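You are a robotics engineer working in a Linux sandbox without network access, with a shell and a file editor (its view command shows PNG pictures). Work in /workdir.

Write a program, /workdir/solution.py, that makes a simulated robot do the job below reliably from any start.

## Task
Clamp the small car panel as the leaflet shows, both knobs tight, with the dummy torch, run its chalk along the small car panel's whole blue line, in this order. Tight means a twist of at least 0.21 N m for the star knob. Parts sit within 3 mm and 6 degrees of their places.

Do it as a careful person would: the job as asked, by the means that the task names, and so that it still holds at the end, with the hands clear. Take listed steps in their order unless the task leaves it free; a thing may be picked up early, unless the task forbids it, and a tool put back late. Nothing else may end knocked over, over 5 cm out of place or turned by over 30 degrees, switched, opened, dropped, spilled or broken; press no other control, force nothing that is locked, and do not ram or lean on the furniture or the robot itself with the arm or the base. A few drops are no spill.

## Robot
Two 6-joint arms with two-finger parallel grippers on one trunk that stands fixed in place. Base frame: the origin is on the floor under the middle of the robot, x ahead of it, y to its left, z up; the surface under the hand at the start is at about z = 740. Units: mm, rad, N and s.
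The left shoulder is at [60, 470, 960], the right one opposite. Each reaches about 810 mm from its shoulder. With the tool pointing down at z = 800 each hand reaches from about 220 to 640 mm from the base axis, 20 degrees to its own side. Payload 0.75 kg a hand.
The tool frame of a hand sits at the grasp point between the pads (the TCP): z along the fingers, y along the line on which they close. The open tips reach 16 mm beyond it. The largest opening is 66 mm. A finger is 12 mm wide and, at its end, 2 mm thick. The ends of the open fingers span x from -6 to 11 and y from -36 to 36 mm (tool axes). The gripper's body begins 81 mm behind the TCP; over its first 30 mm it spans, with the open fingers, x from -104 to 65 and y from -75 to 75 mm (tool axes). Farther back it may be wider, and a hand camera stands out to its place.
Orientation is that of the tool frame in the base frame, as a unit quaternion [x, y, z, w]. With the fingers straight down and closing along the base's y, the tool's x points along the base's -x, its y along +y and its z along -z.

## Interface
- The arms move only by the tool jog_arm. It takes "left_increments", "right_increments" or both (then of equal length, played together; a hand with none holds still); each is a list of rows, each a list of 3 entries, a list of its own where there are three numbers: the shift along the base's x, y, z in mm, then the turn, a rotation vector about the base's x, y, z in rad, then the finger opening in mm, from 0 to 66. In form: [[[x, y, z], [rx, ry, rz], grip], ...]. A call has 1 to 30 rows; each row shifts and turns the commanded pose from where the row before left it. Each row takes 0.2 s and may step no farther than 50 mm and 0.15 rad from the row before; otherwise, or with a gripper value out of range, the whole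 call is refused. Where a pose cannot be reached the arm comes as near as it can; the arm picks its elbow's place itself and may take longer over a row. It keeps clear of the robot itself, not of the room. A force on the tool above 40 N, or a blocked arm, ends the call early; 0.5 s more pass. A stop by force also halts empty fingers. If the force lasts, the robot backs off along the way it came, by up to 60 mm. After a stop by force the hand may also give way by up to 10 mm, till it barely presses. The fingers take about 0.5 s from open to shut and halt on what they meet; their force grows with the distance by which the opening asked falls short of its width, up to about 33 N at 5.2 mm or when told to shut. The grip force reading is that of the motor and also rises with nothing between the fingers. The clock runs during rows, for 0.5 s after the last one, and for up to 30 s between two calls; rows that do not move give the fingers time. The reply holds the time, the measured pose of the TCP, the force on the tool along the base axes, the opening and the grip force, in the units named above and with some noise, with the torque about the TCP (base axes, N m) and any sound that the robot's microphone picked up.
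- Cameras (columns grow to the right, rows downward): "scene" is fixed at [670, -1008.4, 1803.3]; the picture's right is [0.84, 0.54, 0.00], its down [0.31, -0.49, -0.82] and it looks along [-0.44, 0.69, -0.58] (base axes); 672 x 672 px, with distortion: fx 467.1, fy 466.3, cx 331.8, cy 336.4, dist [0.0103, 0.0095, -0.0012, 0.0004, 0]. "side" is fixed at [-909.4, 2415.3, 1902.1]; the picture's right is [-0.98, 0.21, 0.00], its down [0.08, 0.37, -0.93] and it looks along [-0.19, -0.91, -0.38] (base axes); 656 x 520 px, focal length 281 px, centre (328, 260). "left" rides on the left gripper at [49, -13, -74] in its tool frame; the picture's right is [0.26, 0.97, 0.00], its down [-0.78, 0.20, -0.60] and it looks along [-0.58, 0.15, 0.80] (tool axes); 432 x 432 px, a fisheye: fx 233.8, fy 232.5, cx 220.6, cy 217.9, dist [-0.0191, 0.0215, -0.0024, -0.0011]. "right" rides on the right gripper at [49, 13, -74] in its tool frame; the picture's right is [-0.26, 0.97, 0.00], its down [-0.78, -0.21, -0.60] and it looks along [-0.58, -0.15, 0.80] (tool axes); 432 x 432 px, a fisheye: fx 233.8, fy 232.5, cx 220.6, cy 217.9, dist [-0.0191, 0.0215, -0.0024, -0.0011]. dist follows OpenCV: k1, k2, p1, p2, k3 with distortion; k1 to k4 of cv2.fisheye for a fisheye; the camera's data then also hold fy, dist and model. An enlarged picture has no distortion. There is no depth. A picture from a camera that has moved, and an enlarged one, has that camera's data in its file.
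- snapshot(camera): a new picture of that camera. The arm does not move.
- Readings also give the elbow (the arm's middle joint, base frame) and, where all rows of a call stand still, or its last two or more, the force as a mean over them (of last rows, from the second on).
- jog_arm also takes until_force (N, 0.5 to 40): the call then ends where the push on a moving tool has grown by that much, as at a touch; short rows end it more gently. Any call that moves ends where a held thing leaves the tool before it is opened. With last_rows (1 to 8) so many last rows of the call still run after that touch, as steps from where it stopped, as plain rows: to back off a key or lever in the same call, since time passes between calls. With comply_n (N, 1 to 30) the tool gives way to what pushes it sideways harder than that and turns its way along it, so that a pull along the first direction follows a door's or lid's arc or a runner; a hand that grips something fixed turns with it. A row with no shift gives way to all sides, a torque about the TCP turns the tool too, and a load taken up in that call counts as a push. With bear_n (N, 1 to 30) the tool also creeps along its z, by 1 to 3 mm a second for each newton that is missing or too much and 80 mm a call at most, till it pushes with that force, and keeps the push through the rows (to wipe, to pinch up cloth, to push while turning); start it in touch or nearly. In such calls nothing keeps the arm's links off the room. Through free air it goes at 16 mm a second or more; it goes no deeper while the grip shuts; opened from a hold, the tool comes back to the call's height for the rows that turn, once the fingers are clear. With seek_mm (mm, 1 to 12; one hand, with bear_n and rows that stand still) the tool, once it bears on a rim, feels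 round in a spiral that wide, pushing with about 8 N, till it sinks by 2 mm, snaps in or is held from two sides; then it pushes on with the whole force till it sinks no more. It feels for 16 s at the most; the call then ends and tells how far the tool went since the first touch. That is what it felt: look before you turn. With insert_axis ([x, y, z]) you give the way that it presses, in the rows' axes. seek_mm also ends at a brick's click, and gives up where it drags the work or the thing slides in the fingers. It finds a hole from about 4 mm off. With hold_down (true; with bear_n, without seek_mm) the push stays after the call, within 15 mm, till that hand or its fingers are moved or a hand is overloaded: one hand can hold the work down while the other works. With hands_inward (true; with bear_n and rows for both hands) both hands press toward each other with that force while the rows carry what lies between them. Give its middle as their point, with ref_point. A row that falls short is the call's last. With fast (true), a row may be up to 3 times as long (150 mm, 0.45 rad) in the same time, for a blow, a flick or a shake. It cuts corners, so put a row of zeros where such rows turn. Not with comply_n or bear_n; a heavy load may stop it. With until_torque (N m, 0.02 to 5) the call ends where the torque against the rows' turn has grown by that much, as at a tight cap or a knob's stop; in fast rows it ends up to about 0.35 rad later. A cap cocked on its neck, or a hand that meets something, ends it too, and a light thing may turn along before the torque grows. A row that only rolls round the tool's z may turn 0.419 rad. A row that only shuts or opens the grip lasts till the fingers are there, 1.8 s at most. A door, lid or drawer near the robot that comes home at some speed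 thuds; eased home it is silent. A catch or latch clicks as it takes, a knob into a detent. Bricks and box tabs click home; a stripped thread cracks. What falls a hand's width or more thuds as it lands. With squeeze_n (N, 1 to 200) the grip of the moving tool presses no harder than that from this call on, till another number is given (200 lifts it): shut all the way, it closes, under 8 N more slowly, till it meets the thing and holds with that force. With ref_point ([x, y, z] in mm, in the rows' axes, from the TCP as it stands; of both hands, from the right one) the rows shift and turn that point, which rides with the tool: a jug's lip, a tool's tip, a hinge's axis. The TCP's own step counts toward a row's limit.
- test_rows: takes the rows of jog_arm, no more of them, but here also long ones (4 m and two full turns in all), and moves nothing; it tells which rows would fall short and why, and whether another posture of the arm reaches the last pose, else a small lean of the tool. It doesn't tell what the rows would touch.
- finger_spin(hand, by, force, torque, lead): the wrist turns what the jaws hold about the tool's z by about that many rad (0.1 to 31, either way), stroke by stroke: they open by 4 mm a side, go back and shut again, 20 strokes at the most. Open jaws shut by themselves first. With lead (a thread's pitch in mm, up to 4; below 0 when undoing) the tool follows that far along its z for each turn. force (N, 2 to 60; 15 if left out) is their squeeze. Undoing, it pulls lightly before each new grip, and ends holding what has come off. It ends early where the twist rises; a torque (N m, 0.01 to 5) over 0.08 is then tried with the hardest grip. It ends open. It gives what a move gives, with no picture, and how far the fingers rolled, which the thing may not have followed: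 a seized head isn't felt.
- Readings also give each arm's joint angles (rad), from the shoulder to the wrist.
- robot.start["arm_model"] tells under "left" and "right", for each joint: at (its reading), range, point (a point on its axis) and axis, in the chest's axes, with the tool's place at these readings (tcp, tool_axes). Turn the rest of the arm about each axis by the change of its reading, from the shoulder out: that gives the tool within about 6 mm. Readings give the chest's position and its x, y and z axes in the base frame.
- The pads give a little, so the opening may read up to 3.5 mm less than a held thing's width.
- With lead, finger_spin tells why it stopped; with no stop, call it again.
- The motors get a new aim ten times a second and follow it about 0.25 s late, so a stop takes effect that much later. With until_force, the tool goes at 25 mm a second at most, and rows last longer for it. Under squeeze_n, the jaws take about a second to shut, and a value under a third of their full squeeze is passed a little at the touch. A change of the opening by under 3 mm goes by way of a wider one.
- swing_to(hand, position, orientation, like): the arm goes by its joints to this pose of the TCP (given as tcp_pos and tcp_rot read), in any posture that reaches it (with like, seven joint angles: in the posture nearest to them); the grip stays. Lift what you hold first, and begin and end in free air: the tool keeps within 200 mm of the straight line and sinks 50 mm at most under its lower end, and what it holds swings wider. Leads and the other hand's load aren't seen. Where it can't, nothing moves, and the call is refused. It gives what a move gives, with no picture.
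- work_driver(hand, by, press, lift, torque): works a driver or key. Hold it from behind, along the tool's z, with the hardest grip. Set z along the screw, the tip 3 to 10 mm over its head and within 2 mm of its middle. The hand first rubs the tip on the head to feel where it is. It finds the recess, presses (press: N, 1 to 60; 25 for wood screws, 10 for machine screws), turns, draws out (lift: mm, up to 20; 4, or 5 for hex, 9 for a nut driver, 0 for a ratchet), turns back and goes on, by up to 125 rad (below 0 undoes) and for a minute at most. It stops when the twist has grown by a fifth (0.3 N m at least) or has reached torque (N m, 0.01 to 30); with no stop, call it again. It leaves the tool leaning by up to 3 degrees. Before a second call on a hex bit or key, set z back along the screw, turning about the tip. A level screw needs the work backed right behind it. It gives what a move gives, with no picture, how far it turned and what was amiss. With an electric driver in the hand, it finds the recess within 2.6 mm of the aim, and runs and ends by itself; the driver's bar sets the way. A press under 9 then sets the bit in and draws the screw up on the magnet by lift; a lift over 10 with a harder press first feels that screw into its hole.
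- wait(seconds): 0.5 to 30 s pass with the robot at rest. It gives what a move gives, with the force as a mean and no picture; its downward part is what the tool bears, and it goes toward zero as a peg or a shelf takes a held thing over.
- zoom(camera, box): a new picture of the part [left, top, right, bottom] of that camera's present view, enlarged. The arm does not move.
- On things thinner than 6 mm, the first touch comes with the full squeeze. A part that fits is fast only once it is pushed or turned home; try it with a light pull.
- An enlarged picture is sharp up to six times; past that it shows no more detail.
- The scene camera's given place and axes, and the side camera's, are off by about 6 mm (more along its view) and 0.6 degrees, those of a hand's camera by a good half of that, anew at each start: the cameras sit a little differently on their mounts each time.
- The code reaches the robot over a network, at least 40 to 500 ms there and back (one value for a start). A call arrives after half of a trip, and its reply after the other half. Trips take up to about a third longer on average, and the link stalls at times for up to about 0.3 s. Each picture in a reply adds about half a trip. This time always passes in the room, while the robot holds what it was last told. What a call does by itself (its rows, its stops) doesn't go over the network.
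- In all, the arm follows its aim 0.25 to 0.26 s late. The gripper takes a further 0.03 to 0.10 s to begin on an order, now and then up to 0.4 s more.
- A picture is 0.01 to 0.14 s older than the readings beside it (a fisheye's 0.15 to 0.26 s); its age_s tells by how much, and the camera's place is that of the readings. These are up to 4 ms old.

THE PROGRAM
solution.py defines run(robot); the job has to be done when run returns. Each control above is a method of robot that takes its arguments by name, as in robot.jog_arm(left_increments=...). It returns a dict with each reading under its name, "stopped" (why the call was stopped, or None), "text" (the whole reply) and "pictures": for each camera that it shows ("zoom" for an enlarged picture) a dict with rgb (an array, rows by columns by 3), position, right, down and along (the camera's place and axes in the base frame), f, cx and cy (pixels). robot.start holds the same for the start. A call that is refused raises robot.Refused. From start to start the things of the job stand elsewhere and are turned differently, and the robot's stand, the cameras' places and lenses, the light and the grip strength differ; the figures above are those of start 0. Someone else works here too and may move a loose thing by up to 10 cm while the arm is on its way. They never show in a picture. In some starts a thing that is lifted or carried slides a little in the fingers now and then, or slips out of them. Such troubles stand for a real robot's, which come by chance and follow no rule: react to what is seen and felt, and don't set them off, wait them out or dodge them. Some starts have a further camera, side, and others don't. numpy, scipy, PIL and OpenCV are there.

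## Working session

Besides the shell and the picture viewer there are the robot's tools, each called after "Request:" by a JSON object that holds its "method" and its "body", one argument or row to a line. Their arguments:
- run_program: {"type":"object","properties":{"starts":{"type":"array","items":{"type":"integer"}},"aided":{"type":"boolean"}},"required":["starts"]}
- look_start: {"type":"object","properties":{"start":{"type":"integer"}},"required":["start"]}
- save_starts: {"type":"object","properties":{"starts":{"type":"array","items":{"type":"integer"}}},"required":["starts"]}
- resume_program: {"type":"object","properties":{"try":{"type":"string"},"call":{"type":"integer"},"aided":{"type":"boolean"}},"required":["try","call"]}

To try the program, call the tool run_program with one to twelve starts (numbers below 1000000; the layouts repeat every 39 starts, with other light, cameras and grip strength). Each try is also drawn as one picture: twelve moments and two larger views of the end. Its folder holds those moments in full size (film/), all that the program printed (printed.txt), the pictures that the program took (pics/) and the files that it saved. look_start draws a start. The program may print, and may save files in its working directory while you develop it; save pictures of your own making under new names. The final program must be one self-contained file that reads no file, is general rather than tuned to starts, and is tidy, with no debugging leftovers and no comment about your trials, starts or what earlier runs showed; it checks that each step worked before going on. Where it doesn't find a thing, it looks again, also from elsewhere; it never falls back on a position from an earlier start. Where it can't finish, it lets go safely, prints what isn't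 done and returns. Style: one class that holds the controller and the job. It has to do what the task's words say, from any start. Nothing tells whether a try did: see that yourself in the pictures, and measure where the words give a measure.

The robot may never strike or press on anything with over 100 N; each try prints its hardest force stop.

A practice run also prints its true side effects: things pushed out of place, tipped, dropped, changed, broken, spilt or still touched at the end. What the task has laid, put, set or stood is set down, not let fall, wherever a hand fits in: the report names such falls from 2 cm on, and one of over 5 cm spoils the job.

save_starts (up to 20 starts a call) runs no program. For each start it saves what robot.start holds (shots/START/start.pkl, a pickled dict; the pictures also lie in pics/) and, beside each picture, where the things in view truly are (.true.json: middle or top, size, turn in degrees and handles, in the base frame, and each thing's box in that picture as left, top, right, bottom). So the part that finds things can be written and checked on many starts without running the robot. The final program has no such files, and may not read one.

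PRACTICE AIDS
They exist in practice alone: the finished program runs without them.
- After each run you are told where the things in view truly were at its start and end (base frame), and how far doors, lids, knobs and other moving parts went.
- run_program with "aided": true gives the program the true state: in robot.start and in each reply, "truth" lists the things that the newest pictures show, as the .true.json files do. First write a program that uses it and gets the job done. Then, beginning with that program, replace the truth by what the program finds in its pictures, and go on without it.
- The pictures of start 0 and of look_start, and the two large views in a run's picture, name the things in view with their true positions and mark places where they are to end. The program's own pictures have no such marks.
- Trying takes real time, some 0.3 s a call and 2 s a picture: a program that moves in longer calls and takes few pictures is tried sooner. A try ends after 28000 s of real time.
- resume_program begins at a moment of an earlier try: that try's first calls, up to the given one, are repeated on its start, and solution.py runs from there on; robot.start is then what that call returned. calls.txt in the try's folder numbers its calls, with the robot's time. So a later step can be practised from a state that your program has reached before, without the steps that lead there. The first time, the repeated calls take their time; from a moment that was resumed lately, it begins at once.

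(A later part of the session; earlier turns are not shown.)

```bash
cd /workdir && cat src/5_motion.py src/6_calib.py src/7_find.py
```

```text
class Job:
    """Drives the robot through the job. A step that cannot be done raises RuntimeError."""

    def __init__(self, robot):
        self.robot = robot
        self.readings = dict(robot.start)
        self.arms = [self.new_arm('left', 1), self.new_arm('right', -1)]
        self.table = 740.0
        self.jig = self.room = self.clue = None
        self.doubt = np.diag(np.r_[FLAWS, FLAWS, 20, 20, 2, 0.06] ** 2)
        self.things = []

    def new_arm(self, name, side):
        start = self.robot.start
        camera = start['pictures'][name]
        mount = shift(*camera['position'])
        mount[:3, :3] = Rotation.from_matrix(np.column_stack([camera[k] for k in ('right', 'down', 'along')])).as_matrix()
        arm = Bag(name=name, side=side, shoulder=np.add(start['chest position'], start['arm_model'][name]['point'][1]),
                  flaws=np.zeros(8), sense=np.zeros(6), bias=np.zeros(3), grip=OPEN, held=None, in_hand=None,
                  parked=False)
        arm.command = self.read_tool(arm)
        arm.mount = inv(arm.command) @ mount
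        return arm

    # ------------------------------------------------------------ readings

    def reading(self, arm, name):
        return np.array(self.readings[f'{arm.name}_{name}'])

    def read_tool(self, arm):
        pose = shift(*self.reading(arm, 'tcp_pos'))
        pose[:3, :3] = Rotation.from_quat(self.reading(arm, 'tcp_rot')).as_matrix()
        return pose

    def tool(self, arm):
        return true_tool(arm, self.read_tool(arm), arm.flaws)

    def picture(self, arm, box=None):
        """A picture from a hand's camera, or an enlarged part of it."""
        if box is None:
            data = self.robot.snapshot(camera=arm.name)['pictures'][arm.name]
        else:
            data = self.robot.zoom(camera=arm.name, box=[int(value) for value in box])['pictures']['zoom']
        picture = Bag(image=cv2.GaussianBlur(np.float32(data['rgb']), (0, 0), 0.8), grain=None, hues=None, arm=arm,
                      focal=np.array([data['f'], data.get('fy', data['f'])]),
                      centre=np.array([data['cx'], data['cy']]) - 0.5,
                      fisheye=[*data['dist'][::-1], 1] if data.get('model') == 'fisheye' else None,
                      read=self.read_tool(arm), opening=float(self.reading(arm, 'width')))
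        if box is None:
            arm.sample = picture
        return self.register(picture)

    @staticmethod
    def register(picture):
        """Work out where a picture was taken from, by what is known of its arm."""
        tool = true_tool(picture.arm, picture.read, picture.arm.flaws)
        picture.pose = tool @ picture.arm.mount
        picture.screens = [(finger_shape(picture.opening), tool)]
        return picture

    def close_up(self, wide, point, radius):
        """An enlarged picture of what lies within a radius of a point."""
        size = np.array(wide.image.shape[1::-1])
        half = np.clip(radius * wide.focal[0] / norm(point - wide.pose[:3, 3]), 36, 120)
        middle = np.clip(project(wide, point), half, size - half)
        return self.picture(wide.arm, [*(middle - half), *(middle + half)])

    # ------------------------------------------------------------ moving

    def send(self, arm, commands, rests=0, **options):
        """Jog through commanded poses. Gives the reason if the robot stopped early."""
        rows, last = [], arm.command
        for command in commands:
            step = gap(last, command)
            count = int(max(norm(step[:3]) / 48, norm(step[3:]) / 0.145)) + 1
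            rows += [step / count] * count
            last = command
        rows += [np.zeros(6)] * rests
        for first in range(0, len(rows), 30):
            batch = np.round(rows[first:first + 30], 6)
            options[f'{arm.name}_increments'] = [[row[:3], row[3:], float(arm.grip)] for row in batch.tolist()]
            self.readings.update(self.robot.jog_arm(**options))
            if self.readings['stopped']:
                arm.command = self.read_tool(arm)
                break
            for row in batch:
                arm.command = nudged(arm.command, row)
        self.mind_load(arm)
        return self.readings['stopped']

    @staticmethod
    def load(arm):
        return 0 if arm.held is None else HOLDS[arm.held.kind].weight

    def follow(self, arm, route, pace=35.0, rests=0, **options):
        """Go through joint readings, at so many mm a row, aiming ahead by what the joints will trail."""
        here = inverse(arm, self.read_tool(arm))
        commands = []
        for goal in route:
            change = goal - here
            marks = forward(arm, np.linspace(here, goal, 4))
            steps = np.array([gap(a, b) for a, b in zip(marks, marks[1:])])
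            count = int(max(norm(steps[:, :3], axis=1).sum(), 280 * norm(steps[:, 3:], axis=1).sum()) / pace) + 1
            for joints in np.linspace(here, goal, count + 1)[1:]:
                arm.sense = np.clip(arm.sense + change / count / 0.003, -1, 1)
                commands.append(forward(arm, joints + lead(joints, arm.sense, self.load(arm))))
            here = goal
        return self.send(arm, commands, rests, **options)

    def set_grip(self, arm, opening):
        arm.grip = opening
        self.send(arm, [], rests=2)

    def rest_pose(self, arm):
        return facing(arm, arm.shoulder + [230, 0, 70], 0)

    def swing(self, arm, pose):
        """Go to a pose by the robot's own planner, after which the commanded pose is known exactly."""
        self.readings.update(self.robot.swing_to(hand=arm.name, position=pose[:3, 3].tolist(),
                                                 orientation=Rotation.from_matrix(pose[:3, :3]).as_quat().tolist()))
        arm.command = self.read_tool(arm) if self.readings['stopped'] else pose

    # ------------------------------------------------------------ calibration

    @staticmethod
    def find_mount(arm, pictures):
        """Find where a camera sits on its hand from where the fingertips show."""
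        nominal = arm.mount
        doubt = spread(3, 0.005, nominal)
        hand = np.eye(4)
        for blurs, trust in (((6, 4, 2.5, 1.5), 0.2), ((2, 1, 0.5, 0.2), 1)):
            stiffness, pull = inv(doubt), np.zeros(6)
            for picture in pictures:
                view = Bag(**{**vars(picture), 'pose': nominal, 'screens': []})
                result = fit([view], finger_shape(picture.opening), np.eye(4), doubt, blurs, start=hand)
                weight = trust * result.score ** 8
                stiffness += weight * (inv(result.doubt) - inv(doubt))
                pull += weight * inv(result.doubt) @ untwist(result.pose)
            hand = twist(np.linalg.solve(stiffness, pull))
        arm.mount = inv(hand) @ nominal

    def sight_jig(self, picture, jig):
        """Fit the jig in a picture, allowing for what is still unknown about the arm and about its place."""
        arm = self.register(picture).arm
        tool = picture.pose @ inv(arm.mount)
        first = 0 if arm is self.arms[0] else 8
        effect = np.zeros((6, 20))
        effect[[0, 1, 2, 5], range(16, 20)] = 1
        for column, other in enumerate(true_tool(arm, picture.read, arm.flaws + 1e-5 * np.eye(8))):
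            effect[:, first + column] = untwist(inv(jig) @ tool @ inv(other) @ jig) / 1e-5
        doubt = effect @ self.doubt @ effect.T + spread(1, 0.005, inv(jig) @ tool)
        blur = np.clip(2 * np.sqrt(doubt[0, 0] + doubt[1, 1]), 4, 16)
        result = fit([picture], SHAPES['jig'], jig, doubt, np.geomspace(blur, 0.8, 8))
        result.effect, result.prior, result.guess = effect, doubt, jig
        return result

    def learn(self, sight):
        """Improve both arms' flaws and the jig's pose by one sight of the jig (a Kalman update)."""
        gain = self.doubt @ sight.effect.T @ inv(sight.prior)
        change = gain @ untwist(inv(sight.guess) @ sight.pose)
        self.doubt = self.doubt - gain @ (sight.prior - sight.doubt) @ gain.T
        for arm, part in zip(self.arms, change[:16].reshape(2, 8)):
            arm.flaws = arm.flaws + part
        self.jig = sight.guess @ shift(*change[16:19]) @ turn(Z, change[19])

    def view_of(self, picture, kind, pose):
        """How much of a thing's edges a picture shows, in pixels."""
        return 3 * visible(picture, SHAPES[kind], pose).weight.sum()

    def find_jig(self, pictures):
        """Look for a grey plate of the jig's size, and take it if the jig's edges are there."""
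        grey = [np.float32(norm(tint(picture.image)[..., :2], axis=2) < 0.16) for picture in pictures]
        mask = overlay(pictures, grey, self.table + PLATE)[..., 0]
        sights = []
        for place in rectangles(mask, 300, 210, 30, 2):
            place = shift(z=self.table) @ place
            for picture in sorted(pictures, key=lambda picture: -self.view_of(picture, 'jig', place))[:2]:
                sights += [self.sight_jig(picture, place @ turn(Z, yaw)) for yaw in (0, np.pi)]
        self.trace('jig', [round(s.score, 2) for s in sights])  #DBG
        best = max(sights, key=lambda sight: sight.score, default=None)
        if best is None or best.score < 0.55:
            return False
        self.learn(best)
        return True

    def calibrate(self, picture):
        if self.view_of(self.register(picture), 'jig', self.jig) > 350:
            sight = self.sight_jig(picture, self.jig)
            miss = untwist(inv(self.jig) @ sight.pose)
            self.trace('calib', picture.arm.name, round(sight.score, 2), int(sight.found), round(miss @ inv(sight.prior) @ miss, 1), miss * [1, 1, 1, 1e3, 1e3, 1e3])  #DBG
            if sight.score > 0.55 and miss @ inv(sight.prior) @ miss < 30:
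                self.learn(sight)

    def learn_colours(self, arm, pictures):
        plate, bench = [], []
        for picture in pictures:
            tints, free = tint(picture.image)[..., :2], open_view(picture) > 0
            plate.append(tints[free & (silhouette(picture, SHAPES['jig'], self.jig) > 0)])
            bench.append(tints[free])
        arm.cast = np.median(np.vstack(plate), 0)
        yellowness = np.vstack(bench)[:, 1] - arm.cast[1]
        arm.warmth = np.median(yellowness[yellowness > 0.14])

    def trace(self, *words):  #DBG
        print(*words)  #DBG

    # ------------------------------------------------------------ finding things

    def solids(self, *ignored):
        """The (shape, pose) pairs of the jig and of the known things that no hand holds."""
        skip = [*ignored, *(arm.held for arm in self.arms)]
        return [(SHAPES['jig'], self.jig)] + [(SHAPES[thing.kind], self.pose_of(thing)) for thing in self.things
                                              if not any(thing is other for other in skip)]

    def pose_of(self, thing):
        return thing.pose if thing.seat is None else self.jig @ thing.seat

    def screens(self, picture, point, *ignored):
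        """The solids that may stand between a camera and what lies round a point."""
        line = np.linspace(point, picture.pose[:3, 3], 12)
        return [(form, pose) for form, pose in self.solids(*ignored)
                if norm(line - apply(pose, form.middle), axis=1).min() < form.radius + 90]

    @staticmethod
    def spot(picture, thing, reach, sway, screens):
        """Fit a loose thing that rests within a reach (mm) and a sway (rad) of its pose."""
        form, way = SHAPES[thing.kind], PARTS[thing.kind].stances[thing.stance]
        guess = settled(thing)
        step = max(2 * norm(guess[:3, 3] - picture.pose[:3, 3]) / picture.focal[0], reach / 8)
        x, y, yaw = grid(*(np.linspace(-half, half, 2 * int(half / pitch) + 1) * (half >= pitch) for half, pitch in
                           ((reach, step), (reach, step), (min(sway, way.period / 2), 1.5 * step / form.radius))))
        moves = inv(way.rest) @ shift(x, y) @ turn(Z, yaw) @ way.rest
        guess = guess @ moves[rate(picture, form, guess, moves, screens).argmax()]
        doubt = spread([3, 3, 1.5], [0.5 / form.radius, 0.5 / form.radius, 0.1 if way.period else 0.001], inv(way.rest))
        return fit([picture], form, guess, doubt, np.geomspace(max(step, 1.5), 0.35, 5), screens)

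    def examine(self, pictures, kind, number, place):
        """Fit a part in a stance at a proposed place, in the pictures that show it best, and judge its merit."""
        form, way = SHAPES[kind], PARTS[kind].stances[number]
        middle = apply(place @ way.rest, form.middle)
        views = []
        for picture in pictures:
            screens = self.screens(picture, middle)
            ray = picture.pose[:3, 3] - middle
            size = visible(picture, form, place @ way.rest, screens).weight.sum()
            if size > 10:
                views.append((size * ray[2] / norm(ray) ** 2, picture, screens))
        views = sorted(views, key=lambda view: -view[0])[:3]
        best = Bag(merit=0)
        for yaw in (0, np.pi)[:1 + (way.period > np.pi)] if views else ():
            thing = Bag(kind=kind, stance=number, pose=place @ turn(Z, yaw) @ way.rest, seat=None, failed=[])
            merits = []
            for _, picture, screens in views:
                sight = self.spot(picture, thing, *((7, 0) if merits else (14, 9 / form.radius)), screens)
                if not merits:
                    thing.pose = sight.pose
                share = contrast(picture, kind, sight.pose, screens) / (0.08 if kind == 'torch' else 0.5)
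                merits.append(sight.score * np.clip(share, 0, 1))
            thing.merit = np.average(merits, weights=[view[0] for view in views])
            best = max(best, thing, key=lambda one: one.merit)
        return best

    def search(self, pictures, kind):
        """The parts of a kind that the pictures show and that are not known yet, the likeliest first."""
        layers = [coloured(picture, PARTS[kind].colour) for picture in pictures]
        allowed = self.bench & ~self.built_up & ~self.footprints(self.solids()[1:], 2)
        found = []
        for number, way in enumerate(PARTS[kind].stances):
            mask = overlay(pictures, layers, self.table + 3 + way.height)[..., 0]
            for place in rectangles(mask, *way.size, 10, 4 if max(way.size) > 50 else 8, allowed):
                place = shift(z=self.ground[cell_of(place[:2, 3])]) @ place
                found.append(self.examine(pictures, kind, number, place))
        kept = []
        self.cands = found  #DBG
        self.trace('search', kind, *[(c.pose[:2, 3].round().tolist(), c.stance, round(float(c.merit), 2)) for c in found if c.merit > .4])  #DBG
        for thing in sorted(found, key=lambda thing: -thing.merit):
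            if thing.merit > 0.5 and all(norm(self.middle(thing) - self.middle(other)) > 20 for other in kept):
                kept.append(thing)
        return kept

    def middle(self, thing):
        return apply(self.pose_of(thing), SHAPES[thing.kind].middle)

    @staticmethod
    def footprints(solids, margin):
        mask = np.zeros(MAP_X.shape, np.uint8)
        for form, pose in solids:
            rows, columns = cell_of(apply(pose, form.corners))
            cv2.fillConvexPoly(mask, cv2.convexHull(np.c_[columns, rows]), 1)
        return grown(mask, margin)

    def map_ground(self, pictures):
        """Map the bench, the trays on it, and the cells where either shows bare."""
        wood, blue = (overlay(pictures, [coloured(picture, name) for picture in pictures], self.table + z)[..., 0]
                      for name, z in (('wood', 0), ('blue', 7)))
        self.bare = wood + blue > 0.3
        self.bench = np.maximum.accumulate(np.maximum.accumulate(hull_of(wood > 0.6)[::-1], 0), 1)[::-1]
        self.built_up = np.zeros(MAP_X.shape, bool)
        self.trays = np.zeros(MAP_X.shape, bool)
        count, labels, stats, _ = cv2.connectedComponentsWithStats(np.uint8((blue > 0.4) & self.bench))
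        for label in range(1, count):
            if stats[label, cv2.CC_STAT_AREA] * CELL ** 2 > 15000:
                self.trays |= hull_of(labels == label)
        self.ground = self.table + 5.0 * self.trays + PLATE * self.footprints(self.solids()[:1], 0)

    def map_heights(self):
        """How high the bench may be built up at each cell: tray rims, and clutter as steep as it is wide."""
        rims = self.trays & (depth(self.trays) < 9)
        clutter = grown(self.bench, -30) & ~self.bare & ~self.trays & ~self.footprints(self.solids(), 7)
        self.built_up = grown(grown(grown(grown(clutter, -2), 12), -40), 30)
        self.heights = (self.ground + 5.0 * rims + np.clip(2 * (depth(clutter) - CELL), 0, 25)
                        + np.minimum(4 * depth(self.built_up), 250))
        self.room = np.dstack([depth(self.heights < self.table + step) for step in TERRACES])

    def missing(self, kind):
        return PARTS[kind].count - sum(thing.kind == kind for thing in self.things)

    def take_stock(self, pictures):
        """Find the parts that are missing, as far as the pictures show them."""
        for kind in PARTS:
            if self.missing(kind):
                found = self.search(pictures, kind)[:self.missing(kind)]
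                self.things += found
                if found and kind == 'torch' and not found[0].stance:
                    self.things = [thing for thing in self.things if thing.kind != 'holder']
                    self.things.append(Bag(kind='holder', pose=upright(found[0].pose), seat=None))
                self.map_heights()
```

```bash
cd /workdir && cat src/8_plan.py src/90_hands.py
```

```text
    # ------------------------------------------------------------ planning

    @staticmethod
    def hand(arm):
        """Balls that cover a hand and what it holds."""
        if arm.held is None:
            return hand_balls(arm.grip)
        form = SHAPES[arm.held.kind]
        points = apply(arm.in_hand, np.vstack([form.edges[::10, 0], form.corners[::3]]))
        return np.vstack([hand_balls(HOLDS[arm.held.kind].width), np.c_[points, np.zeros(len(points))]])

    def gaps(self, arm, tools, balls, floor, ignored=None):
        """For tool poses, the least gap between the arm and each known solid, and what rises above a floor."""
        points = np.concatenate([apply(tools, balls[:, :3]), forearm_points(arm, tools)], -2)
        radii = np.r_[balls[:, 3], 45, 45, 45]
        gaps = [(distance_to(form, pose, points) - radii).min(-1) for form, pose in self.solids(ignored)]
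        levels = self.table + TERRACES
        terrace = np.hypot(self.room[cell_of(points)], np.maximum(points[..., 2:] - levels, 0)) - radii[:, None]
        terrace = np.where(levels > np.reshape(floor, (-1, 1)) + 2.5, terrace.min(-2), 99)
        return np.array(gaps + [terrace.min(-1)])

    def effort(self, arm, thing, poses, holds, rise):
        """The cost of holding a thing at each pose in each way, and of rising from there."""
        tools = poses[..., None, :, :] @ holds
        floor = np.broadcast_to(self.ground[cell_of(poses[..., :2, 3])][..., None], tools.shape[:-2])
        balls = hand_balls(gape(thing.kind))
        cost = np.where(tools[..., Z, Z] < -0.5, (tools[..., Z, X] + 0.3) ** 2 + 4 * tools[..., Z, Y] ** 2, np.inf)
        fine = np.isfinite(cost)
        cost[fine] += (strain(arm, tools[fine]) + strain(arm, shift(z=rise) @ tools[fine])) / 2
        fine = np.isfinite(cost)
        lowest = (apply(tools[fine], balls[:, :3])[..., Z] - balls[:, 3]).min(-1) - floor[fine]
        gaps = np.min([self.gaps(arm, shift(z=z) @ tools[fine], balls, floor[fine], thing) for z in (0, 20)], 0)
        cost[fine] += np.where(gaps < -5, np.inf, (np.maximum(5 - gaps, 0) / 3) ** 2).sum(0)
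        cost[fine] += np.where(lowest < -1.5, np.inf, 2 * np.maximum(1 - lowest, 0))
        return cost

    def plan(self, thing, targets, rise, leaning):
        """Choose the arm, the hold and the goal for a thing: a target, or a free place from which one can be reached."""
        holds, extra = grips(thing.kind, leaning)
        turns = spins(thing.kind)
        starts = settled(thing) @ turns
        takes = np.array([self.effort(arm, thing, starts, holds, 30) + extra for arm in self.arms])
        for tool in thing.failed:
            takes += 3.0 * (norm((starts[:, None] @ holds - tool)[..., :3, :3], axis=(2, 3)) < 0.6)
        gives = np.array([self.effort(arm, thing, targets, holds, rise) for arm in self.arms])
        totals, goals = takes.min(1)[:, None] + gives, targets
        if totals.min() > takes.min() + gives.min() + RELAY_COST:
            stops = self.free_places(thing, thing.stance)
            rests = np.full((2, *stops.shape[:2], len(holds)), np.inf)
            for side, arm in enumerate(self.arms):
                some = np.union1d(np.argsort(takes[side].min(0))[:30], np.argsort(gives[side].min(0) + extra)[:30])
                rests[side][..., some] = self.effort(arm, thing, stops, holds[some], 30)
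            onward = (rests.min(2) + gives.min(1)[:, None] + extra).min((0, 2))
            relayed = takes.min(1)[:, None, None] + rests + onward[:, None, None] + RELAY_COST
            totals = np.concatenate([totals, relayed.reshape(2, -1, len(holds))], 1)
            goals = np.concatenate([targets, stops.reshape(-1, 4, 4)])
        side, goal, hold = np.unravel_index(totals.argmin(), totals.shape)
        spin = turns[takes[side, :, hold].argmin()]
        return Bag(cost=totals.min(), thing=thing, arm=self.arms[side], hold=spin @ holds[hold],
                   goal=goals[goal] @ inv(spin), direct=goal < len(targets))

    def free_places(self, thing, number):
        """Flat, clear places between the arms for a thing in a stance; for each, the poses that hold alike."""
        way = PARTS[thing.kind].stances[number]
        studs = [(Bag(corners=corners), self.jig) for corners in SHAPES['jig'].hulls[1:]]
        steps = cv2.morphologyEx(self.heights, cv2.MORPH_GRADIENT, np.ones((3, 3))) > 0
        space = depth(grown(self.bench, -25) & ~steps & ~self.built_up
                      & ~self.footprints(self.solids(thing)[1:] + studs, 4))
        turns = spins(thing.kind)[::12 if abs(way.rest[Z, Z]) < 0.9 else HOLDS[thing.kind].spins // 13 + 1]
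        x, y, yaw = grid(np.arange(280, 600, 14), np.arange(-400, 400, 14), around(18)[:max(18 // len(turns), 1)])
        places = shift(x, y, self.ground[cell_of(np.c_[x, y])]) @ turn(Z, yaw)
        half = np.abs(apply(way.rest, SHAPES[thing.kind].corners)).max(0)
        area = np.column_stack(grid(*(np.linspace(-side, side, int(side / 7) + 2) for side in half[:2]), [0]))
        margin = space[cell_of(apply(places, area))].min(1)
        order = [index for index in np.argsort(-margin) if margin[index] > 10]
        zones = np.c_[x // 70, y // 70, yaw][order]
        return places[order][np.unique(zones, axis=0, return_index=True)[1], None] @ way.rest @ turns

    def route(self, arm, goal):
        """Joint readings that lead to a pose, as low as may be, over whatever stands between."""
        if self.room is None:
            return [motor_joints(arm, goal)]
        start = self.tool(arm)
        balls = self.hand(arm)
        options = []
        for inward, height in zip(*grid((0, 100, 200), np.arange(30, 330, 25))):
            corners = [shift(z=max(self.table + height - pose[Z, 3], least)) @ pose
                       for pose, least in ((start, 0), (goal, 12))]
            corners = [within_reach(arm, pose, max(min(norm(wrist(arm, pose)), REACH + 3) - inward, 260)) for pose in corners]
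            joints = inverse(arm, np.array([start, *corners, goal]))
            marks = np.concatenate([forward(arm, np.linspace(a, b, count))
                                    for a, b, count in zip(joints, joints[1:], (10, 50, 10))])
            gaps = self.gaps(arm, marks, balls, self.table - 5).min(0)
            travelled = np.r_[0, norm(np.diff(apply(marks, balls[:, :3])[..., :2], axis=0), axis=2).max(1).cumsum()]
            wanted = np.minimum(gaps[0] - 2 + 0.2 * travelled, gaps[-1] - 2 + 0.2 * (travelled[-1] - travelled))
            lack = max((np.minimum(wanted, 25) - gaps).max(), 0)
            options.append((lack + 0.02 * (height + inward), [*corners, goal]))
            if lack == 0:
                break
        best = min(options, key=lambda option: option[0])
        self.trace('route', round(best[0], 1), len(options), *[p[:3, 3].round() for p in best[1]])  #DBG
        return [motor_joints(arm, pose) for pose in best[1]]

    # ------------------------------------------------------------ going about

    def travel(self, arm, goal, rests=2):
        """Take a hand to a pose, with the other arm out of its way."""
        for other in self.arms:
            if other is not arm and not other.parked:
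                self.park(other)
        arm.parked, arm.bias = False, np.zeros(3)
        for _ in range(2):
            stopped = self.follow(arm, self.route(arm, goal), 35 if arm.held is None else 25, rests)
            if not stopped:
                return
        raise RuntimeError(f'the {arm.name} arm was stopped on its way: {stopped}')

    def park(self, arm):
        self.follow(arm, self.route(arm, self.rest_pose(arm)))
        self.swing(arm, self.rest_pose(arm))
        arm.parked = True

    def look_at(self, arm, point, height, tilt, side=0.0, roll=0.0):
        """A picture of a point on the bench, taken with the hand at a height over it."""
        for tilt in np.arange(tilt, 1.1, 0.05):
            pose = facing(arm, [*point[:2], self.table], tilt, side, roll)
            pose = pose @ shift(z=height / pose[2, 2])
            if norm(wrist(arm, pose)) < 585:
                break
        arm.grip = OPEN
        self.travel(arm, within_reach(arm, pose))
        return self.picture(arm)

    def sweep(self, arm, roll=0.0):
        return [self.look_at(arm, [x, y * arm.side], 225, tilt, roll=roll) for x, y, tilt in
                ((340, 480, 0), (580, 500, 0.3), (580, 240, 0.3), (500, 30, 0.35), (340, 0, 0.2), (340, 240, 0.1))]

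    def survey(self):
        """Look over the bench, learn how the arms and their cameras truly stand, and find the parts."""
        pictures = []
        for arm in self.arms:
            self.swing(arm, self.rest_pose(arm))
            arm.parked = True
        for arm in self.arms:
            views, tips = self.sweep(arm), []
            for opening in (24, 45, OPEN):
                self.set_grip(arm, opening)
                tips.append(self.picture(arm, [*(views[0].centre - [95, 107]), *(views[0].centre + [95, 83])]))
            self.find_mount(arm, views + tips)
            rolls = [1.2, -1.2]
            while self.jig is None and not self.find_jig([self.register(view) for view in views]):
                if not rolls:
                    raise RuntimeError('the trim jig is nowhere to be seen')
                views += self.sweep(arm, rolls.pop())
            for view in sorted(views, key=lambda view: -self.view_of(view, 'jig', self.jig)):
                self.calibrate(view)
            for angles in ((0.45, -0.3, -2.2), (0.6, 0.35, -1.1), (0.45, 0, 0), (0.6, -0.35, 1.1), (0.45, 0.3, 2.2)):
                views.append(self.look_at(arm, self.jig[:3, 3], 205, *angles))
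                self.calibrate(views[-1])
            self.learn_colours(arm, [self.register(view) for view in views[-5:]])
            pictures += views
        self.map_ground([self.register(picture) for picture in pictures])
        self.take_stock(pictures)

    # ------------------------------------------------------------ fine moves

    def pressure(self, arm):
        """The upward force on a hand, and how far the hand stands above its commanded place."""
        return np.array([self.reading(arm, 'ft_force')[Z], self.read_tool(arm)[Z, 3] - arm.command[Z, 3]])

    def hover(self, arm, pose, point, tolerance):
        """Go to a pose nearby till a point of the hand is in line.

        Each correction backs the motors off and comes in again, so that friction holds the joints as on the way down.
        """
        aim = within_reach(arm, pose, REACH + 3)
        if norm(gap(self.tool(arm), aim) * [1, 1, 1, 200, 200, 200]) > 8:
            self.follow(arm, [motor_joints(arm, shift(z=3) @ aim)], 15)
        sense = np.sign(motor_joints(arm, shift(z=-14) @ aim) - motor_joints(arm, aim))
        sense[0] = 1
        for count in range(7):
            joints = motor_joints(arm, within_reach(arm, shift(*arm.bias) @ aim, REACH + 4))
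            self.send(arm, [forward(arm, joints + lead(joints, share * sense, self.load(arm)))
                            for share in (-1.6, -1.6, -0.1, 0.75)])
            arm.sense = sense
            miss = apply(pose, point) - apply(self.tool(arm), point)
            self.trace('  hover', miss @ self.bearings(arm), arm.bias @ self.bearings(arm), gap(self.tool(arm), pose)[3:] * 57)  #DBG
            if norm(miss * [1, 1, 0.15]) < tolerance + 0.06 * count:
                return
            arm.bias = np.clip(arm.bias + miss * max(0.9 - 0.3 * count, 0.4), -9, 9)

    def bearings(self, arm):  #DBG
        return turn(Z, inverse(arm, self.tool(arm))[0])[:3, :3]  #DBG

    def rise(self, arm, height, pace=8.0):
        self.follow(arm, [motor_joints(arm, within_reach(arm, shift(z=z) @ self.tool(arm), REACH + 6))
                          for z in np.linspace(0, height, int(height / pace) + 2)[1:]], rests=1)

    def lower(self, arm, point, height, step=4.0, guided=0.0):
        """Bring a point of the hand straight down to a height, or till something holds it up.

        Over the last, guided, millimetres a wiggle is tried against friction.
        """
        axes = turn(Z, inverse(arm, self.tool(arm))[0])
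        free, stuck = [self.pressure(arm)], np.inf
        start = apply(self.tool(arm), point)  #DBG
        for _ in range(40):
            rest = apply(self.tool(arm), point)[Z] - height
            force, lag = self.pressure(arm) - np.median(free, 0)
            self.trace('  lower', (np.r_[start[:2], height] - apply(self.tool(arm), point)) @ self.bearings(arm), np.r_[force, lag], self.reading(arm, 'ft_force') @ self.bearings(arm))  #DBG
            path = [[0, 0, -min(step, rest)]]
            if force > 3 and lag > 1.5 or lag > 7:
                if not 7 < rest < min(guided, stuck - 1.5):
                    return
                stuck, path = rest, apply(axes, WIGGLE)
            elif force < 1.5 and lag < 2.5:
                free.append(self.pressure(arm))
            if rest < 0.7 or self.send(arm, shift(*np.transpose(path)) @ arm.command):
                return

    # ------------------------------------------------------------ taking things

    def forget(self, thing):
        self.things = [other for other in self.things if other is not thing]

    def mind_load(self, arm):
        """Raise LookupError if the held thing has left the fingers."""
        if arm.held is not None and self.reading(arm, 'width') < 0.55 * HOLDS[arm.held.kind].width:
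            thing, arm.held = arm.held, None
            self.forget(thing)
            self.clue = arm, apply(self.tool(arm), PINCH[:3, 3])
            raise LookupError(f'the {thing.kind} left the fingers')

    def recover(self, kind):
        """Look for what is missing: first round the last clue, then all over the bench."""
        pictures = []
        for angles in ((0.1, 0, 0), (0.3, 0.3, 1.3), (0.3, -0.3, -1.3)) if self.clue else ():
            if self.missing(kind):
                pictures.append(self.look_at(*self.clue, 190, *angles))
                self.take_stock(pictures)
        self.clue = None
        for roll, arm in ((roll, arm) for roll in (0.9, -0.9) for arm in sorted(self.arms, key=lambda arm: arm.parked)):
            if self.missing(kind):
                self.take_stock(self.sweep(arm, roll))

    def locate(self, arm, thing, reach):
        """Look at a loose thing from close by and correct its pose. Raises LookupError if it is not there."""
        form, way = SHAPES[thing.kind], PARTS[thing.kind].stances[thing.stance]
        picture = self.picture(arm)
        screens = self.screens(picture, self.middle(thing), thing)
        sight = self.spot(picture, thing, reach, 0.4 * reach / form.radius, screens)
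        self.show('locate', [picture], form, sight, screens)  #DBG
        if form.radius < 50:
            zoom = self.close_up(picture, apply(sight.pose, form.middle), form.radius + 8)
            doubt = spread(2, [0.03, 0.03, 0.05 if way.period else 0.001], inv(way.rest))
            sight = fit([picture, zoom], form, sight.pose, doubt, (1.5, 1, 0.6, 0.35), screens)
            self.show('locate', [zoom], form, sight, screens)  #DBG
        self.trace('locate', thing.kind, round(sight.score, 2), gap(thing.pose, sight.pose) * [1, 1, 1, 57, 57, 57])  #DBG
        if sight.score < 0.45:
            self.forget(thing)
            self.clue = arm, self.middle(thing)
            raise LookupError(f'the {thing.kind} is not where it was')
        thing.pose = sight.pose

    def pick(self, plan):
        arm, thing = plan.arm, plan.thing
        pinch = apply(plan.hold, PINCH[:3, 3])
        clear = apply(thing.pose, SHAPES[thing.kind].corners)[:, Z].max() - apply(thing.pose, pinch)[Z]
        arm.grip = gape(thing.kind)
        self.travel(arm, within_reach(arm, shift(z=clear + 40) @ settled(thing) @ plan.hold))
        self.locate(arm, thing, 12)
        for _ in range(2):
            self.hover(arm, shift(z=clear + 9) @ settled(thing) @ plan.hold, PINCH[:3, 3], 1.1)
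            self.locate(arm, thing, 4)
            goal = apply(thing.pose, pinch)
            if norm((goal - apply(self.tool(arm), PINCH[:3, 3]))[:2]) < 1.6:
                break
        self.lower(arm, PINCH[:3, 3], goal[Z], 5)
        if apply(self.tool(arm), PINCH[:3, 3])[Z] - goal[Z] > min(clear - 1, 4):
            thing.failed.append(settled(thing) @ plan.hold)
            self.rise(arm, 30)
            raise LookupError(f'the fingers were held up beside the {thing.kind}')
        self.set_grip(arm, 0)
        arm.held, arm.in_hand = thing, inv(self.tool(arm)) @ thing.pose
        self.trace('gripped', self.reading(arm, 'width'), untwist(plan.hold @ arm.in_hand) * [1, 1, 1, 57, 57, 57])  #DBG
        arm.in_hand = shift(y=-apply(arm.in_hand, pinch)[Y]) @ arm.in_hand
        self.rise(arm, 75 if thing.kind == 'torch' else 20, 6)
        self.check_hold(arm, [self.picture(arm)], 1.5)

    def check_hold(self, arm, pictures, play=1.0):
        """See how the held thing lies in the fingers."""
        kind, guess = arm.held.kind, self.tool(arm) @ arm.in_hand
        doubt = spread(play * np.array([1.5, 0.6, 1.5]), play * np.array([0.04, 0.08, 0.04]), inv(arm.in_hand) @ PINCH)
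        if not PARTS[kind].stances[0].period:
            doubt = inv(inv(doubt) + np.diag([0, 0, 0, 0, 0, 1e6]))
        screens = self.screens(pictures[0], guess[:3, 3])
        sight = fit(pictures, SHAPES[kind], guess, doubt, np.geomspace(1 + 2 * play, 0.2, 7), screens)
        self.show('held', pictures, SHAPES[kind], sight, screens)  #DBG
        self.trace('held', kind, round(sight.score, 2), gap(guess, sight.pose) * [1, 1, 1, 57, 57, 57], 'w', self.reading(arm, 'width'))  #DBG
        arm.in_hand = inv(self.tool(arm)) @ sight.pose
        return sight.score

    # ------------------------------------------------------------ placing things

    def guide_screens(self, arm, tool, mouth):
        """What may hide the guide of the held part: that part, and the things that stand higher."""
        return [(SHAPES[arm.held.kind], tool @ arm.in_hand)] + [
            (form, pose) for form, pose in self.solids()[1:] if apply(pose, form.corners)[:, Z].max() > mouth[Z, 3] + 5]

    def vantage(self, arm, pose, mouth):
        """A pose near a given one from which the held part's guide shows best, and steeply."""
        guide, best = SEATS[arm.held.kind].guide, (0, pose)
        for radius, angle in zip(*grid((15, 30, 50), around(12))):
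            tool = shift(radius * np.cos(angle), radius * np.sin(angle)) @ pose
            if np.isinf(strain(arm, tool)) or self.gaps(arm, tool[None], self.hand(arm), self.table).min() < 8:
                continue
            view = Bag(**{**vars(arm.sample), 'pose': tool @ arm.mount,
                          'screens': [(finger_shape(self.reading(arm, 'width')), tool)]})
            screens = self.guide_screens(arm, tool, mouth)
            shown = min(len(visible(view, guide, mouth @ shift(*miss), screens).points) for miss in circle(0, 0, 4, 3))
            ray = view.pose[:3, 3] - mouth[:3, 3]
            best = max(best, (shown * ray[Z] / norm(ray) / (150 + radius), tool), key=lambda option: option[0])
        return best[1]

    def sight_guide(self, arm, mouth):
        """Where the held part's guide truly is, taking its height as known, and the line of sight per mm of height."""
        guide = SEATS[arm.held.kind].guide
        pictures = [self.picture(arm)]
        if guide.radius < 50:
            pictures.append(self.close_up(pictures[0], mouth[:3, 3], 32))
        self.check_hold(arm, pictures)
        screens = self.guide_screens(arm, self.tool(arm), mouth)
        moves = shift(*grid(*[np.linspace(-5, 5, 31)] * 2))
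        guess = mouth @ moves[rate(pictures[-1], guide, mouth, moves, screens).argmax()]
        sight = fit(pictures[-1:], guide, guess, spread([1, 1, 0.003], 1e-4), (0.7, 0.5, 0.3), screens)
        self.show('seat', pictures, guide, sight, screens)  #DBG
        self.trace('guide', round(sight.score, 2), int(sight.found), untwist(inv(mouth) @ sight.pose)[:3])  #DBG
        ray = pictures[0].pose[:3, 3] - mouth[:3, 3]
        return sight.pose if sight.score > 0.45 else mouth, ray / ray[Z]

    def let_go(self, arm):
        thing, arm.held = arm.held, None
        thing.pose = self.tool(arm) @ arm.in_hand
        self.set_grip(arm, gape(thing.kind))
        self.rise(arm, 45)

    def set_down(self, arm, pose):
        thing = arm.held
        self.travel(arm, shift(z=22) @ pose @ inv(arm.in_hand))
        self.check_hold(arm, [self.picture(arm)])
        self.hover(arm, shift(z=9) @ pose @ inv(arm.in_hand), arm.in_hand[:3, 3], 4)
        self.lower(arm, arm.in_hand[:3, 3], pose[Z, 3] - 4, 3)
        self.let_go(arm)

    def insert(self, arm, seat):
        """Bring the held part down on its guide. False if it will not go home."""
        fitting = SEATS[arm.held.kind]
        hole = np.array([0, fitting.hole, 0])
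        entry = fitting.entry - seat[Z, 3]
        mouth = shift(*apply(seat, hole)[:2], fitting.entry)
        self.travel(arm, self.vantage(arm, self.jig @ shift(z=entry + 20) @ seat @ inv(arm.in_hand), self.jig @ mouth))
        seen, ray = self.sight_guide(arm, self.jig @ mouth)
        home = seen @ inv(mouth) @ seat
        offsets, height = [(0, 0)] * 3 + list(circle(0, 0, 1.6, 6)[[0, 2, 4, 1, 3, 5]]), entry + 6
        for _ in range(12):
            point = apply(arm.in_hand, hole)
            self.hover(arm, shift(*offsets[0], height) @ home @ inv(arm.in_hand), point, 0.7 if height > entry else 1.5)
            self.lower(arm, point, home[Z, 3] - 4, guided=entry - 1)
            self.check_hold(arm, [self.picture(arm)])
            miss = inv(home) @ self.tool(arm) @ arm.in_hand
            height = apply(miss, hole)[Z]
            self.trace('inserted', arm.held.kind, apply(miss, hole) - hole, untwist(miss)[3:] * 57, 'entry', round(entry, 1))  #DBG
            if max(height, miss[Z, 3]) < 3.5:
                return True
            if height > entry - 4:
                home, height = shift(*ray * np.clip(height - entry, -2.5, 2.5)) @ home, entry + 2
                offsets = offsets[1:] + offsets[:1]
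            height += 3
        return False

    def inspect(self, arm, thing):
        """Whether a part that has just been let go lies flat where it was left."""
        form, picture = SHAPES[thing.kind], self.picture(arm)
        pictures = [picture]
        screens = self.screens(picture, self.middle(thing), thing)
        doubt = spread(1.5, [0.03, 0.03, 0.03 if PARTS[thing.kind].stances[0].period else 0.001])
        sight = fit(pictures, form, upright(thing.pose), doubt, (3, 2, 1, 0.5, 0.3), screens)
        self.show('part', pictures, form, sight, screens)  #DBG
        self.trace('inspect', thing.kind, round(sight.score, 2), gap(self.jig @ thing.seat, sight.pose) * [1, 1, 1, 57, 57, 57])  #DBG
        return sight.score > 0.45

    def choose(self, things, targets, rise):
        for leaning in (False, True):
            plan = min((self.plan(thing, targets, rise, leaning) for thing in things), key=lambda plan: plan.cost)
            if plan.cost < 8:
                break
        if not np.isfinite(plan.cost):
            raise RuntimeError(f'no hand can bring the {plan.thing.kind} to its place')
        self.trace('== plan', plan.thing.kind, plan.arm.name, round(plan.cost, 1), 'tilt', round(np.degrees(-np.arcsin(plan.hold[2, 0]))), round(plan.hold[2, 1], 2), plan.thing.pose[:3, 3], plan.goal[:3, 3], plan.direct)  #DBG
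        return plan

    def mount(self, kind):
        """Put one part of a kind in a free seat on the jig."""
        fitting = SEATS[kind]
        seats = [shift(*np.multiply(fitting.place, [side, 1, 1])) for side in (1, -1)[:PARTS[kind].count]]
        taken = [thing.seat[X, 3] for thing in self.things if thing.kind == kind and thing.seat is not None]
        seats = np.concatenate([seat @ spins(kind) for seat in seats if all(abs(seat[X, 3] - x) > 50 for x in taken)])
        for _ in range(8):
            try:
                self.recover(kind)
                loose = [thing for thing in self.things if thing.kind == kind and thing.seat is None]
                if not loose:
                    raise RuntimeError(f'a {kind} is nowhere to be seen')
                plan = self.choose(loose, self.jig @ seats, fitting.entry - fitting.place[Z] + 12)
                seat = upright(inv(self.jig) @ plan.goal)
                self.pick(plan)
                if not plan.direct:
                    self.set_down(plan.arm, plan.goal)
                    continue
                if not self.insert(plan.arm, seat):
                    raise RuntimeError('insert')
                self.let_go(plan.arm)
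                plan.thing.seat = seat
                self.inspect(plan.arm, plan.thing)
                return plan.thing
            except LookupError as trouble:
                print(f'{trouble}; trying again')
        raise RuntimeError(f'a {kind} would not go to its place')

    def show(self, *data):  #DBG
        pass  #DBG
```

```bash
cd /workdir && cat src/92_knob.py dev/harness.py solution.py build.sh tools/l.sh
```

```text
    # ------------------------------------------------------------ the knobs

    def plan_stroke(self, knob):
        """The arm and the holds, 15 degrees apart and clockwise, that turn a knob farthest with least effort."""
        poses = np.array([shift(*knob.pose[:2, 3], self.jig[Z, 3] + z) for z in (SEATS['knob'].place[Z], COLLAR_TOP)])
        options = []
        for arm, tilt in ((arm, tilt) for arm in self.arms for tilt in np.arange(-0.6, 0.95, 0.1)):
            holds = turn(Z, -around(24)) @ shift(z=KNOB_GRIP) @ turn(Y, np.pi - tilt) @ inv(PINCH)
            costs = self.effort(arm, knob, poses, holds, 10).max(0)
            for first, count in zip(*grid(range(24), (2, 4, 8, 12, 16))):
                arc = np.arange(first, first + count + 1) % 24
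                options.append((costs[arc].max() + 24 / count, arm, holds[arc]))
        cost, arm, holds = min(options, key=lambda option: option[0])
        if np.isinf(cost):
            raise RuntimeError('no hand can turn a knob')
        self.trace('stroke plan', arm.name, round(cost, 1), 15 * (len(holds) - 1), 'tilt', round(np.degrees(-np.arcsin(holds[0][2, 0]))))  #DBG
        return arm, holds

    def tighten(self, knob):
        arm, holds = self.plan_stroke(knob)
        arm.grip = 54
        self.travel(arm, shift(*knob.pose[:3, 3] + [0, 0, 22]) @ holds[0])
        self.locate(arm, knob, 4)
        centre = knob.pose[:3, 3].copy()
        for _ in range(int(9 * 24 / (len(holds) - 1))):
            arc = motor_joints(arm, shift(*centre) @ holds)
            self.follow(arm, arc[:1], 12)
            def st(tag):  #DBG
                self.trace(tag, apply(self.tool(arm), PINCH[:3, 3]) - centre - [0, 0, KNOB_GRIP], round(np.degrees(heading(self.tool(arm) @ inv(holds[0])))), self.reading(arm, 'ft_force'), self.reading(arm, 'ft_torque').tolist(), self.reading(arm, 'width'))  #DBG
            st('open')  #DBG
            self.set_grip(arm, 0)
            st('shut')  #DBG
            stopped = self.follow(arm, motor_joints(arm, shift(*centre - [0, 0, 2]) @ holds[1:]), until_torque=0.3)
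            st('turned')  #DBG
            if stopped:
                return arm, centre
            self.set_grip(arm, 54)
            centre[Z] -= 1.25 * (len(holds) - 1) / 24
            self.follow(arm, arc[-2::-1], 40)
            knob.pose = shift(*centre) @ turn(Z, heading(knob.pose))
            self.locate(arm, knob, 12)  #DBG
            self.trace(untwist(inv(self.jig) @ knob.pose) * [1, 1, 1, 57, 57, 57])  #DBG

import sys,os,pickle,time,traceback,json,glob
sys.path[:0]=['/workdir/dev','/workdir/tools']
import job
from job import *
from common import save,mosaic
cv2.setNumThreads(1)
class Proxy:
    def __init__(s,robot): s.r=robot; s.start=robot.start; s.Refused=robot.Refused; s.n=0; s.rgb=None; s.truth=[]
    def __getattr__(s,name):
        def call(**k):
            s.n+=1; o=getattr(s.r,name)(**k)
            if o.get('pictures'): s.rgb=list(o['pictures'].values())[0]['rgb']
            if o.get('truth'): s.truth=o['truth']
            if o.get('stopped'): print('   [%d] STOP'%s.n,name,o['stopped'])
            if o.get('sound') or o.get('sounds'): print('   [%d] SOUND'%s.n,o.get('sound') or o.get('sounds'))
            return o
        return call
class Dev(Job):
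    keep=True
    def trace(s,*w): print('%d %.0f'%(s.robot.n,s.readings['time']),*w)
    def picture(s,arm,box=None):
        p=Job.picture(s,arm,box); p.rgb=s.robot.rgb; p.n=s.robot.n; return p
    def show(s,tag,pictures,form,sight,screens):
        os.makedirs('dbg',exist_ok=True)
        for p in pictures:
            sc=648/p.rgb.shape[0]; f='dbg/%04d.jpg'%p.n
            im=getattr(p,'drawn',None)
            if im is None: im=p.drawn=cv2.resize(p.rgb,None,fx=sc,fy=sc,interpolation=cv2.INTER_CUBIC)
            for x,y in (visible(p,form,sight.pose,screens).pixels+0.5)*sc-0.5: cv2.circle(im,(int(round(x*16)),int(round(y*16))),9,(255,0,255) if tag=='seat' else (0,255,0),-1,cv2.LINE_AA,4)
            cv2.putText(im,'%d %s %.2f'%(p.n,tag,sight.score),(4,40 if tag=='seat' else 20),0,.6,(255,255,0),2)
            save(f,im)
        if s.keep:
            slim=[Bag(**{**vars(p),'image':None,'grain':None,'hues':None,'drawn':None,'screens':None}) for p in pictures]
            name=[k for k,v in SHAPES.items() if v is form]
            pickle.dump(dict(pictures=slim,kind=name[0] if name else 'assembly',sight=sight,things=s.things,jig=s.jig,truth=s.robot.truth),open('dbg/%04d_%s.pkl'%(pictures[0].n,tag),'wb'))
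    def mark(s,name):
        s.readings.update(s.robot.wait(seconds=0.5))
        pickle.dump((s.robot.n,{k:v for k,v in vars(s).items() if k not in('robot','room','cands')}),open('mark_%s.pkl'%name,'wb'))
        print('MARK',name,'call',s.robot.n,file=sys.__stdout__); s.trace('MARK',name,'real %.0f cpu %.0f'%(time.time()-T0,time.process_time()))
def begin(robot,state=None):
    global T0; T0=time.time()
    sys.stdout=open('log.txt','w',buffering=1); np.set_printoptions(precision=1,suppress=True,linewidth=200)
    p=Proxy(robot)
    if state is None: return Dev(p)
    j=Dev.__new__(Dev); p.n,d=pickle.load(open('/workdir/runs/'+state,'rb')); vars(j).update(d); j.robot=p
    j.room=np.dstack([depth(j.heights<j.table+step) for step in TERRACES])
    print('resume: time',robot.start.get('time'),'saved',j.readings['time'])
    return j
def steps(j,todo):
    try:
        for name,f in todo: f(); j.mark(name)
    except Exception: traceback.print_exc(file=sys.stdout); print(traceback.format_exc().splitlines()[-1],file=sys.__stdout__); j.mark('error')
import sys; sys.path.insert(0,'/workdir/dev')
from harness import *
def run(robot):
    j=begin(robot,'020_start11/mark_collar2.pkl')
    K=[]
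    def test(k):
        arm,c=j.tighten(K[k]); print(j.readings['text'])
        T=j.tool(arm)
        for k in range(0,14):
            j.follow(arm,[motor_joints(arm,shift(*c)@turn(Z,-0.06*k)@shift(*-c)@T)],rests=3)
            j.trace('more',k,round(np.degrees(heading(j.tool(arm)@inv(T))),1),j.reading(arm,'ft_force'),j.reading(arm,'ft_torque').tolist(),j.reading(arm,'width'),[t['yaw'] for t in j.robot.truth if 'knob' in t['name']],j.readings['text'].split('chest axes')[1][60:],j.readings['text'].split('time:')[0])
        j.set_grip(arm,54); j.rise(arm,40)
    steps(j,[('knob1',lambda:K.append(j.mount('knob'))),('knob2',lambda:K.append(j.mount('knob'))),('t2',lambda:test(1)),('t1',lambda:test(0))])
cd /workdir; cat src/[0-9]*.py > dev/job.py
# brief log of the runs with this number
for d in /workdir/runs/$1_*; do echo "#### $d"; grep -E "plan|inserted|inspect|again|Error|STOP|SOUND|MARK error|gripped${2:+|$2}" $d/log.txt | cut -c1-150; done
```

View /workdir/start0/pics/000_scene.png

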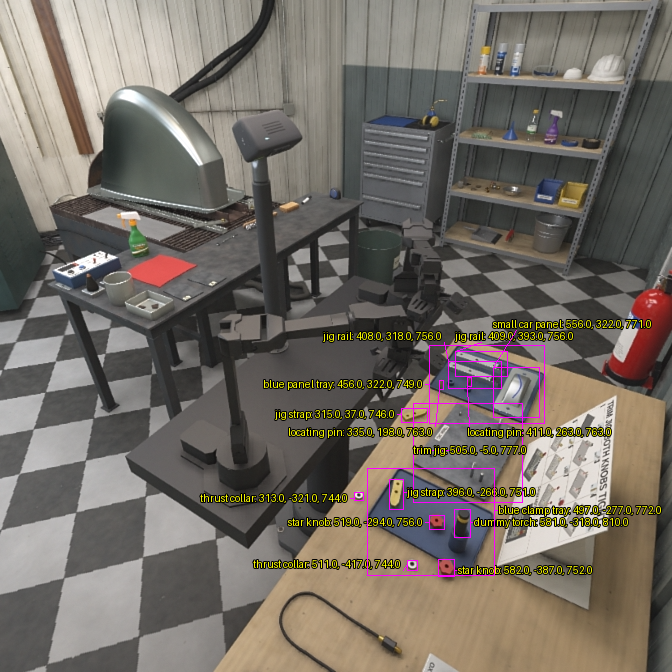

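View /workdir/start0/pics/000_right.png

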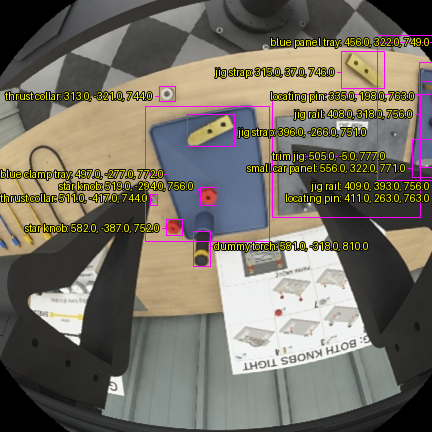

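```bash
cd /workdir && ls runs tools tmp shots start0/pics pics | head -150; cat shots/0/pics/*scene*.true.json | head -c 5000
```

```text
pics:

runs:
002_start0
003_start0
004_start0
005_start0
005_start10
005_start6
006_start0
007_start0
008_start0
010_start0
011_start0
012_start0
012_start3
013_start0
014_start39
015_start45
015_start47
015_start49
015_start54
015_start56
015_start57
016_start0
017_start0
018_start0
018_start11
018_start2
019_start11
020_start0
020_start11
020_start2
021_start0
021_start2
022_start0
022_start39
023_start39
024_start11
025_start11

shots:
0
1
10
11
12
13
14
15
16
17
18
19
2
3
4
5
6
7
8
9

start0/pics:
000_left.json
000_left.png
000_right.json
000_right.png
000_scene.json
000_scene.png
000_side.json
000_side.png

tmp:
a.png
b.png
e.py
kinerr.pkl
lefts.png
o1
o2
rights.png
scenes.png

tools:
__pycache__
blk.py
common.py
ed.py
fitfinger.py
fitjig.py
fitparts.py
fric.py
fric2.py
fric3.py
hv.py
ins.py
ins2.py
kinerr1.py
kinerr2.py
kinerr3.py
l.sh
ls_truth.py
m.py
off.py
t1.py
t2.py
t3.py
t4.py
t5.py
{"time_s": 0.0, "things": [{"name": "trim jig", "centre": [505.0, -5.0, 777.0], "size": [300.0, 210.0, 73.0], "yaw": -94.0, "tilt": 0, "foot_top_z": [740.0, 813.0], "box": [413, 403, 522, 502]}, {"name": "jig rail", "centre": [409.0, 393.0, 756.0], "size": [30.0, 178.0, 22.0], "yaw": -90.0, "tilt": 0, "foot_top_z": [745.0, 767.0], "box": [455, 351, 507, 376]}, {"name": "locating pin", "centre": [411.0, 263.0, 763.0], "size": [10.0, 10.0, 36.0], "yaw": 70.0, "tilt": 0, "foot_top_z": [745.0, 781.0], "box": [467, 377, 471, 386]}, {"name": "jig rail", "centre": [408.0, 318.0, 756.0], "size": [30.0, 178.0, 22.0], "yaw": -90.0, "tilt": 0, "foot_top_z": [745.0, 767.0], "box": [448, 361, 501, 388]}, {"name": "locating pin", "centre": [335.0, 198.0, 763.0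], "size": [10.0, 10.0, 36.0], "yaw": -71.0, "tilt": 0, "foot_top_z": [745.0, 781.0], "box": [439, 380, 443, 389]}, {"name": "small car panel", "centre": [556.0, 322.0, 771.0], "size": [248.0, 90.0, 52.0], "yaw": -90.0, "tilt": 0, "foot_top_z": [745.0, 797.0], "box": [493, 367, 539, 417]}, {"name": "jig strap", "centre": [396.0, -266.0, 751.0], "size": [24.0, 83.0, 12.0], "yaw": 17.0, "tilt": 0, "foot_top_z": [745.0, 757.0], "box": [389, 479, 403, 509]}, {"name": "jig strap", "centre": [315.0, 37.0, 746.0], "size": [24.0, 83.0, 12.0], "yaw": 146.0, "tilt": 0, "foot_top_z": [740.0, 752.0], "box": [401, 408, 427, 422]}, {"name": "thrust collar", "centre": [313.0, -321.0, 744.0], "size": [22.0, 22.0, 8.0], "yaw": 66.0, "tilt": 0, "foot_top_z": [740.0, 748.0], "box": [354, 492, 363, 500]}, {"name": "thrust collar", "centre": [511.0, -417.0, 744.0], "size": [22.0, 22.0, 8.0], "yaw": -10.0, "tilt": 0, "foot_top_z": [740.0, 748.0], "box": [407, 560, 417, 570]}, {"name": "star knob", "centre": [519.0, -294.0, 756.0], "size": [33.0, 33.0, 23.0], "yaw": -26.0, "tilt": 0, "foot_top_z": [745.0, 768.0], "box": [429, 515, 444, 529]}, {"name": "star knob", "centre": [582.0, -387.0, 752.0], "size": [33.0, 33.0, 23.0], "yaw": 77.0, "tilt": 6, "foot_top_z": [739.0, 766.0], "box": [438, 559, 454, 576]}, {"name": "dummy torch", "centre": [581.0, -318.0, 810.0], "size": [25.0, 25.0, 130.0], "yaw": -90.0, "tilt": 1, "foot_top_z": [745.0, 875.0], "box": [454, 509, 470, 537]}, {"name": "blue clamp tray", "centre": [497.0, -277.0, 772.0], "size": [190.0, 270.0, 65.0], "yaw": -90.0, "tilt": 0, "foot_top_z": [740.0, 805.0], "box": [367, 468, 494, 575]}, {"name": "blue panel tray", "centre": [456.0, 322.0, 749.0], "size": [280.0, 320.0, 19.0], "yaw": -90.0, "tilt": 0, "foot_top_z": [740.0, 759.0],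 "box": [429, 345, 544, 423]}]}
```

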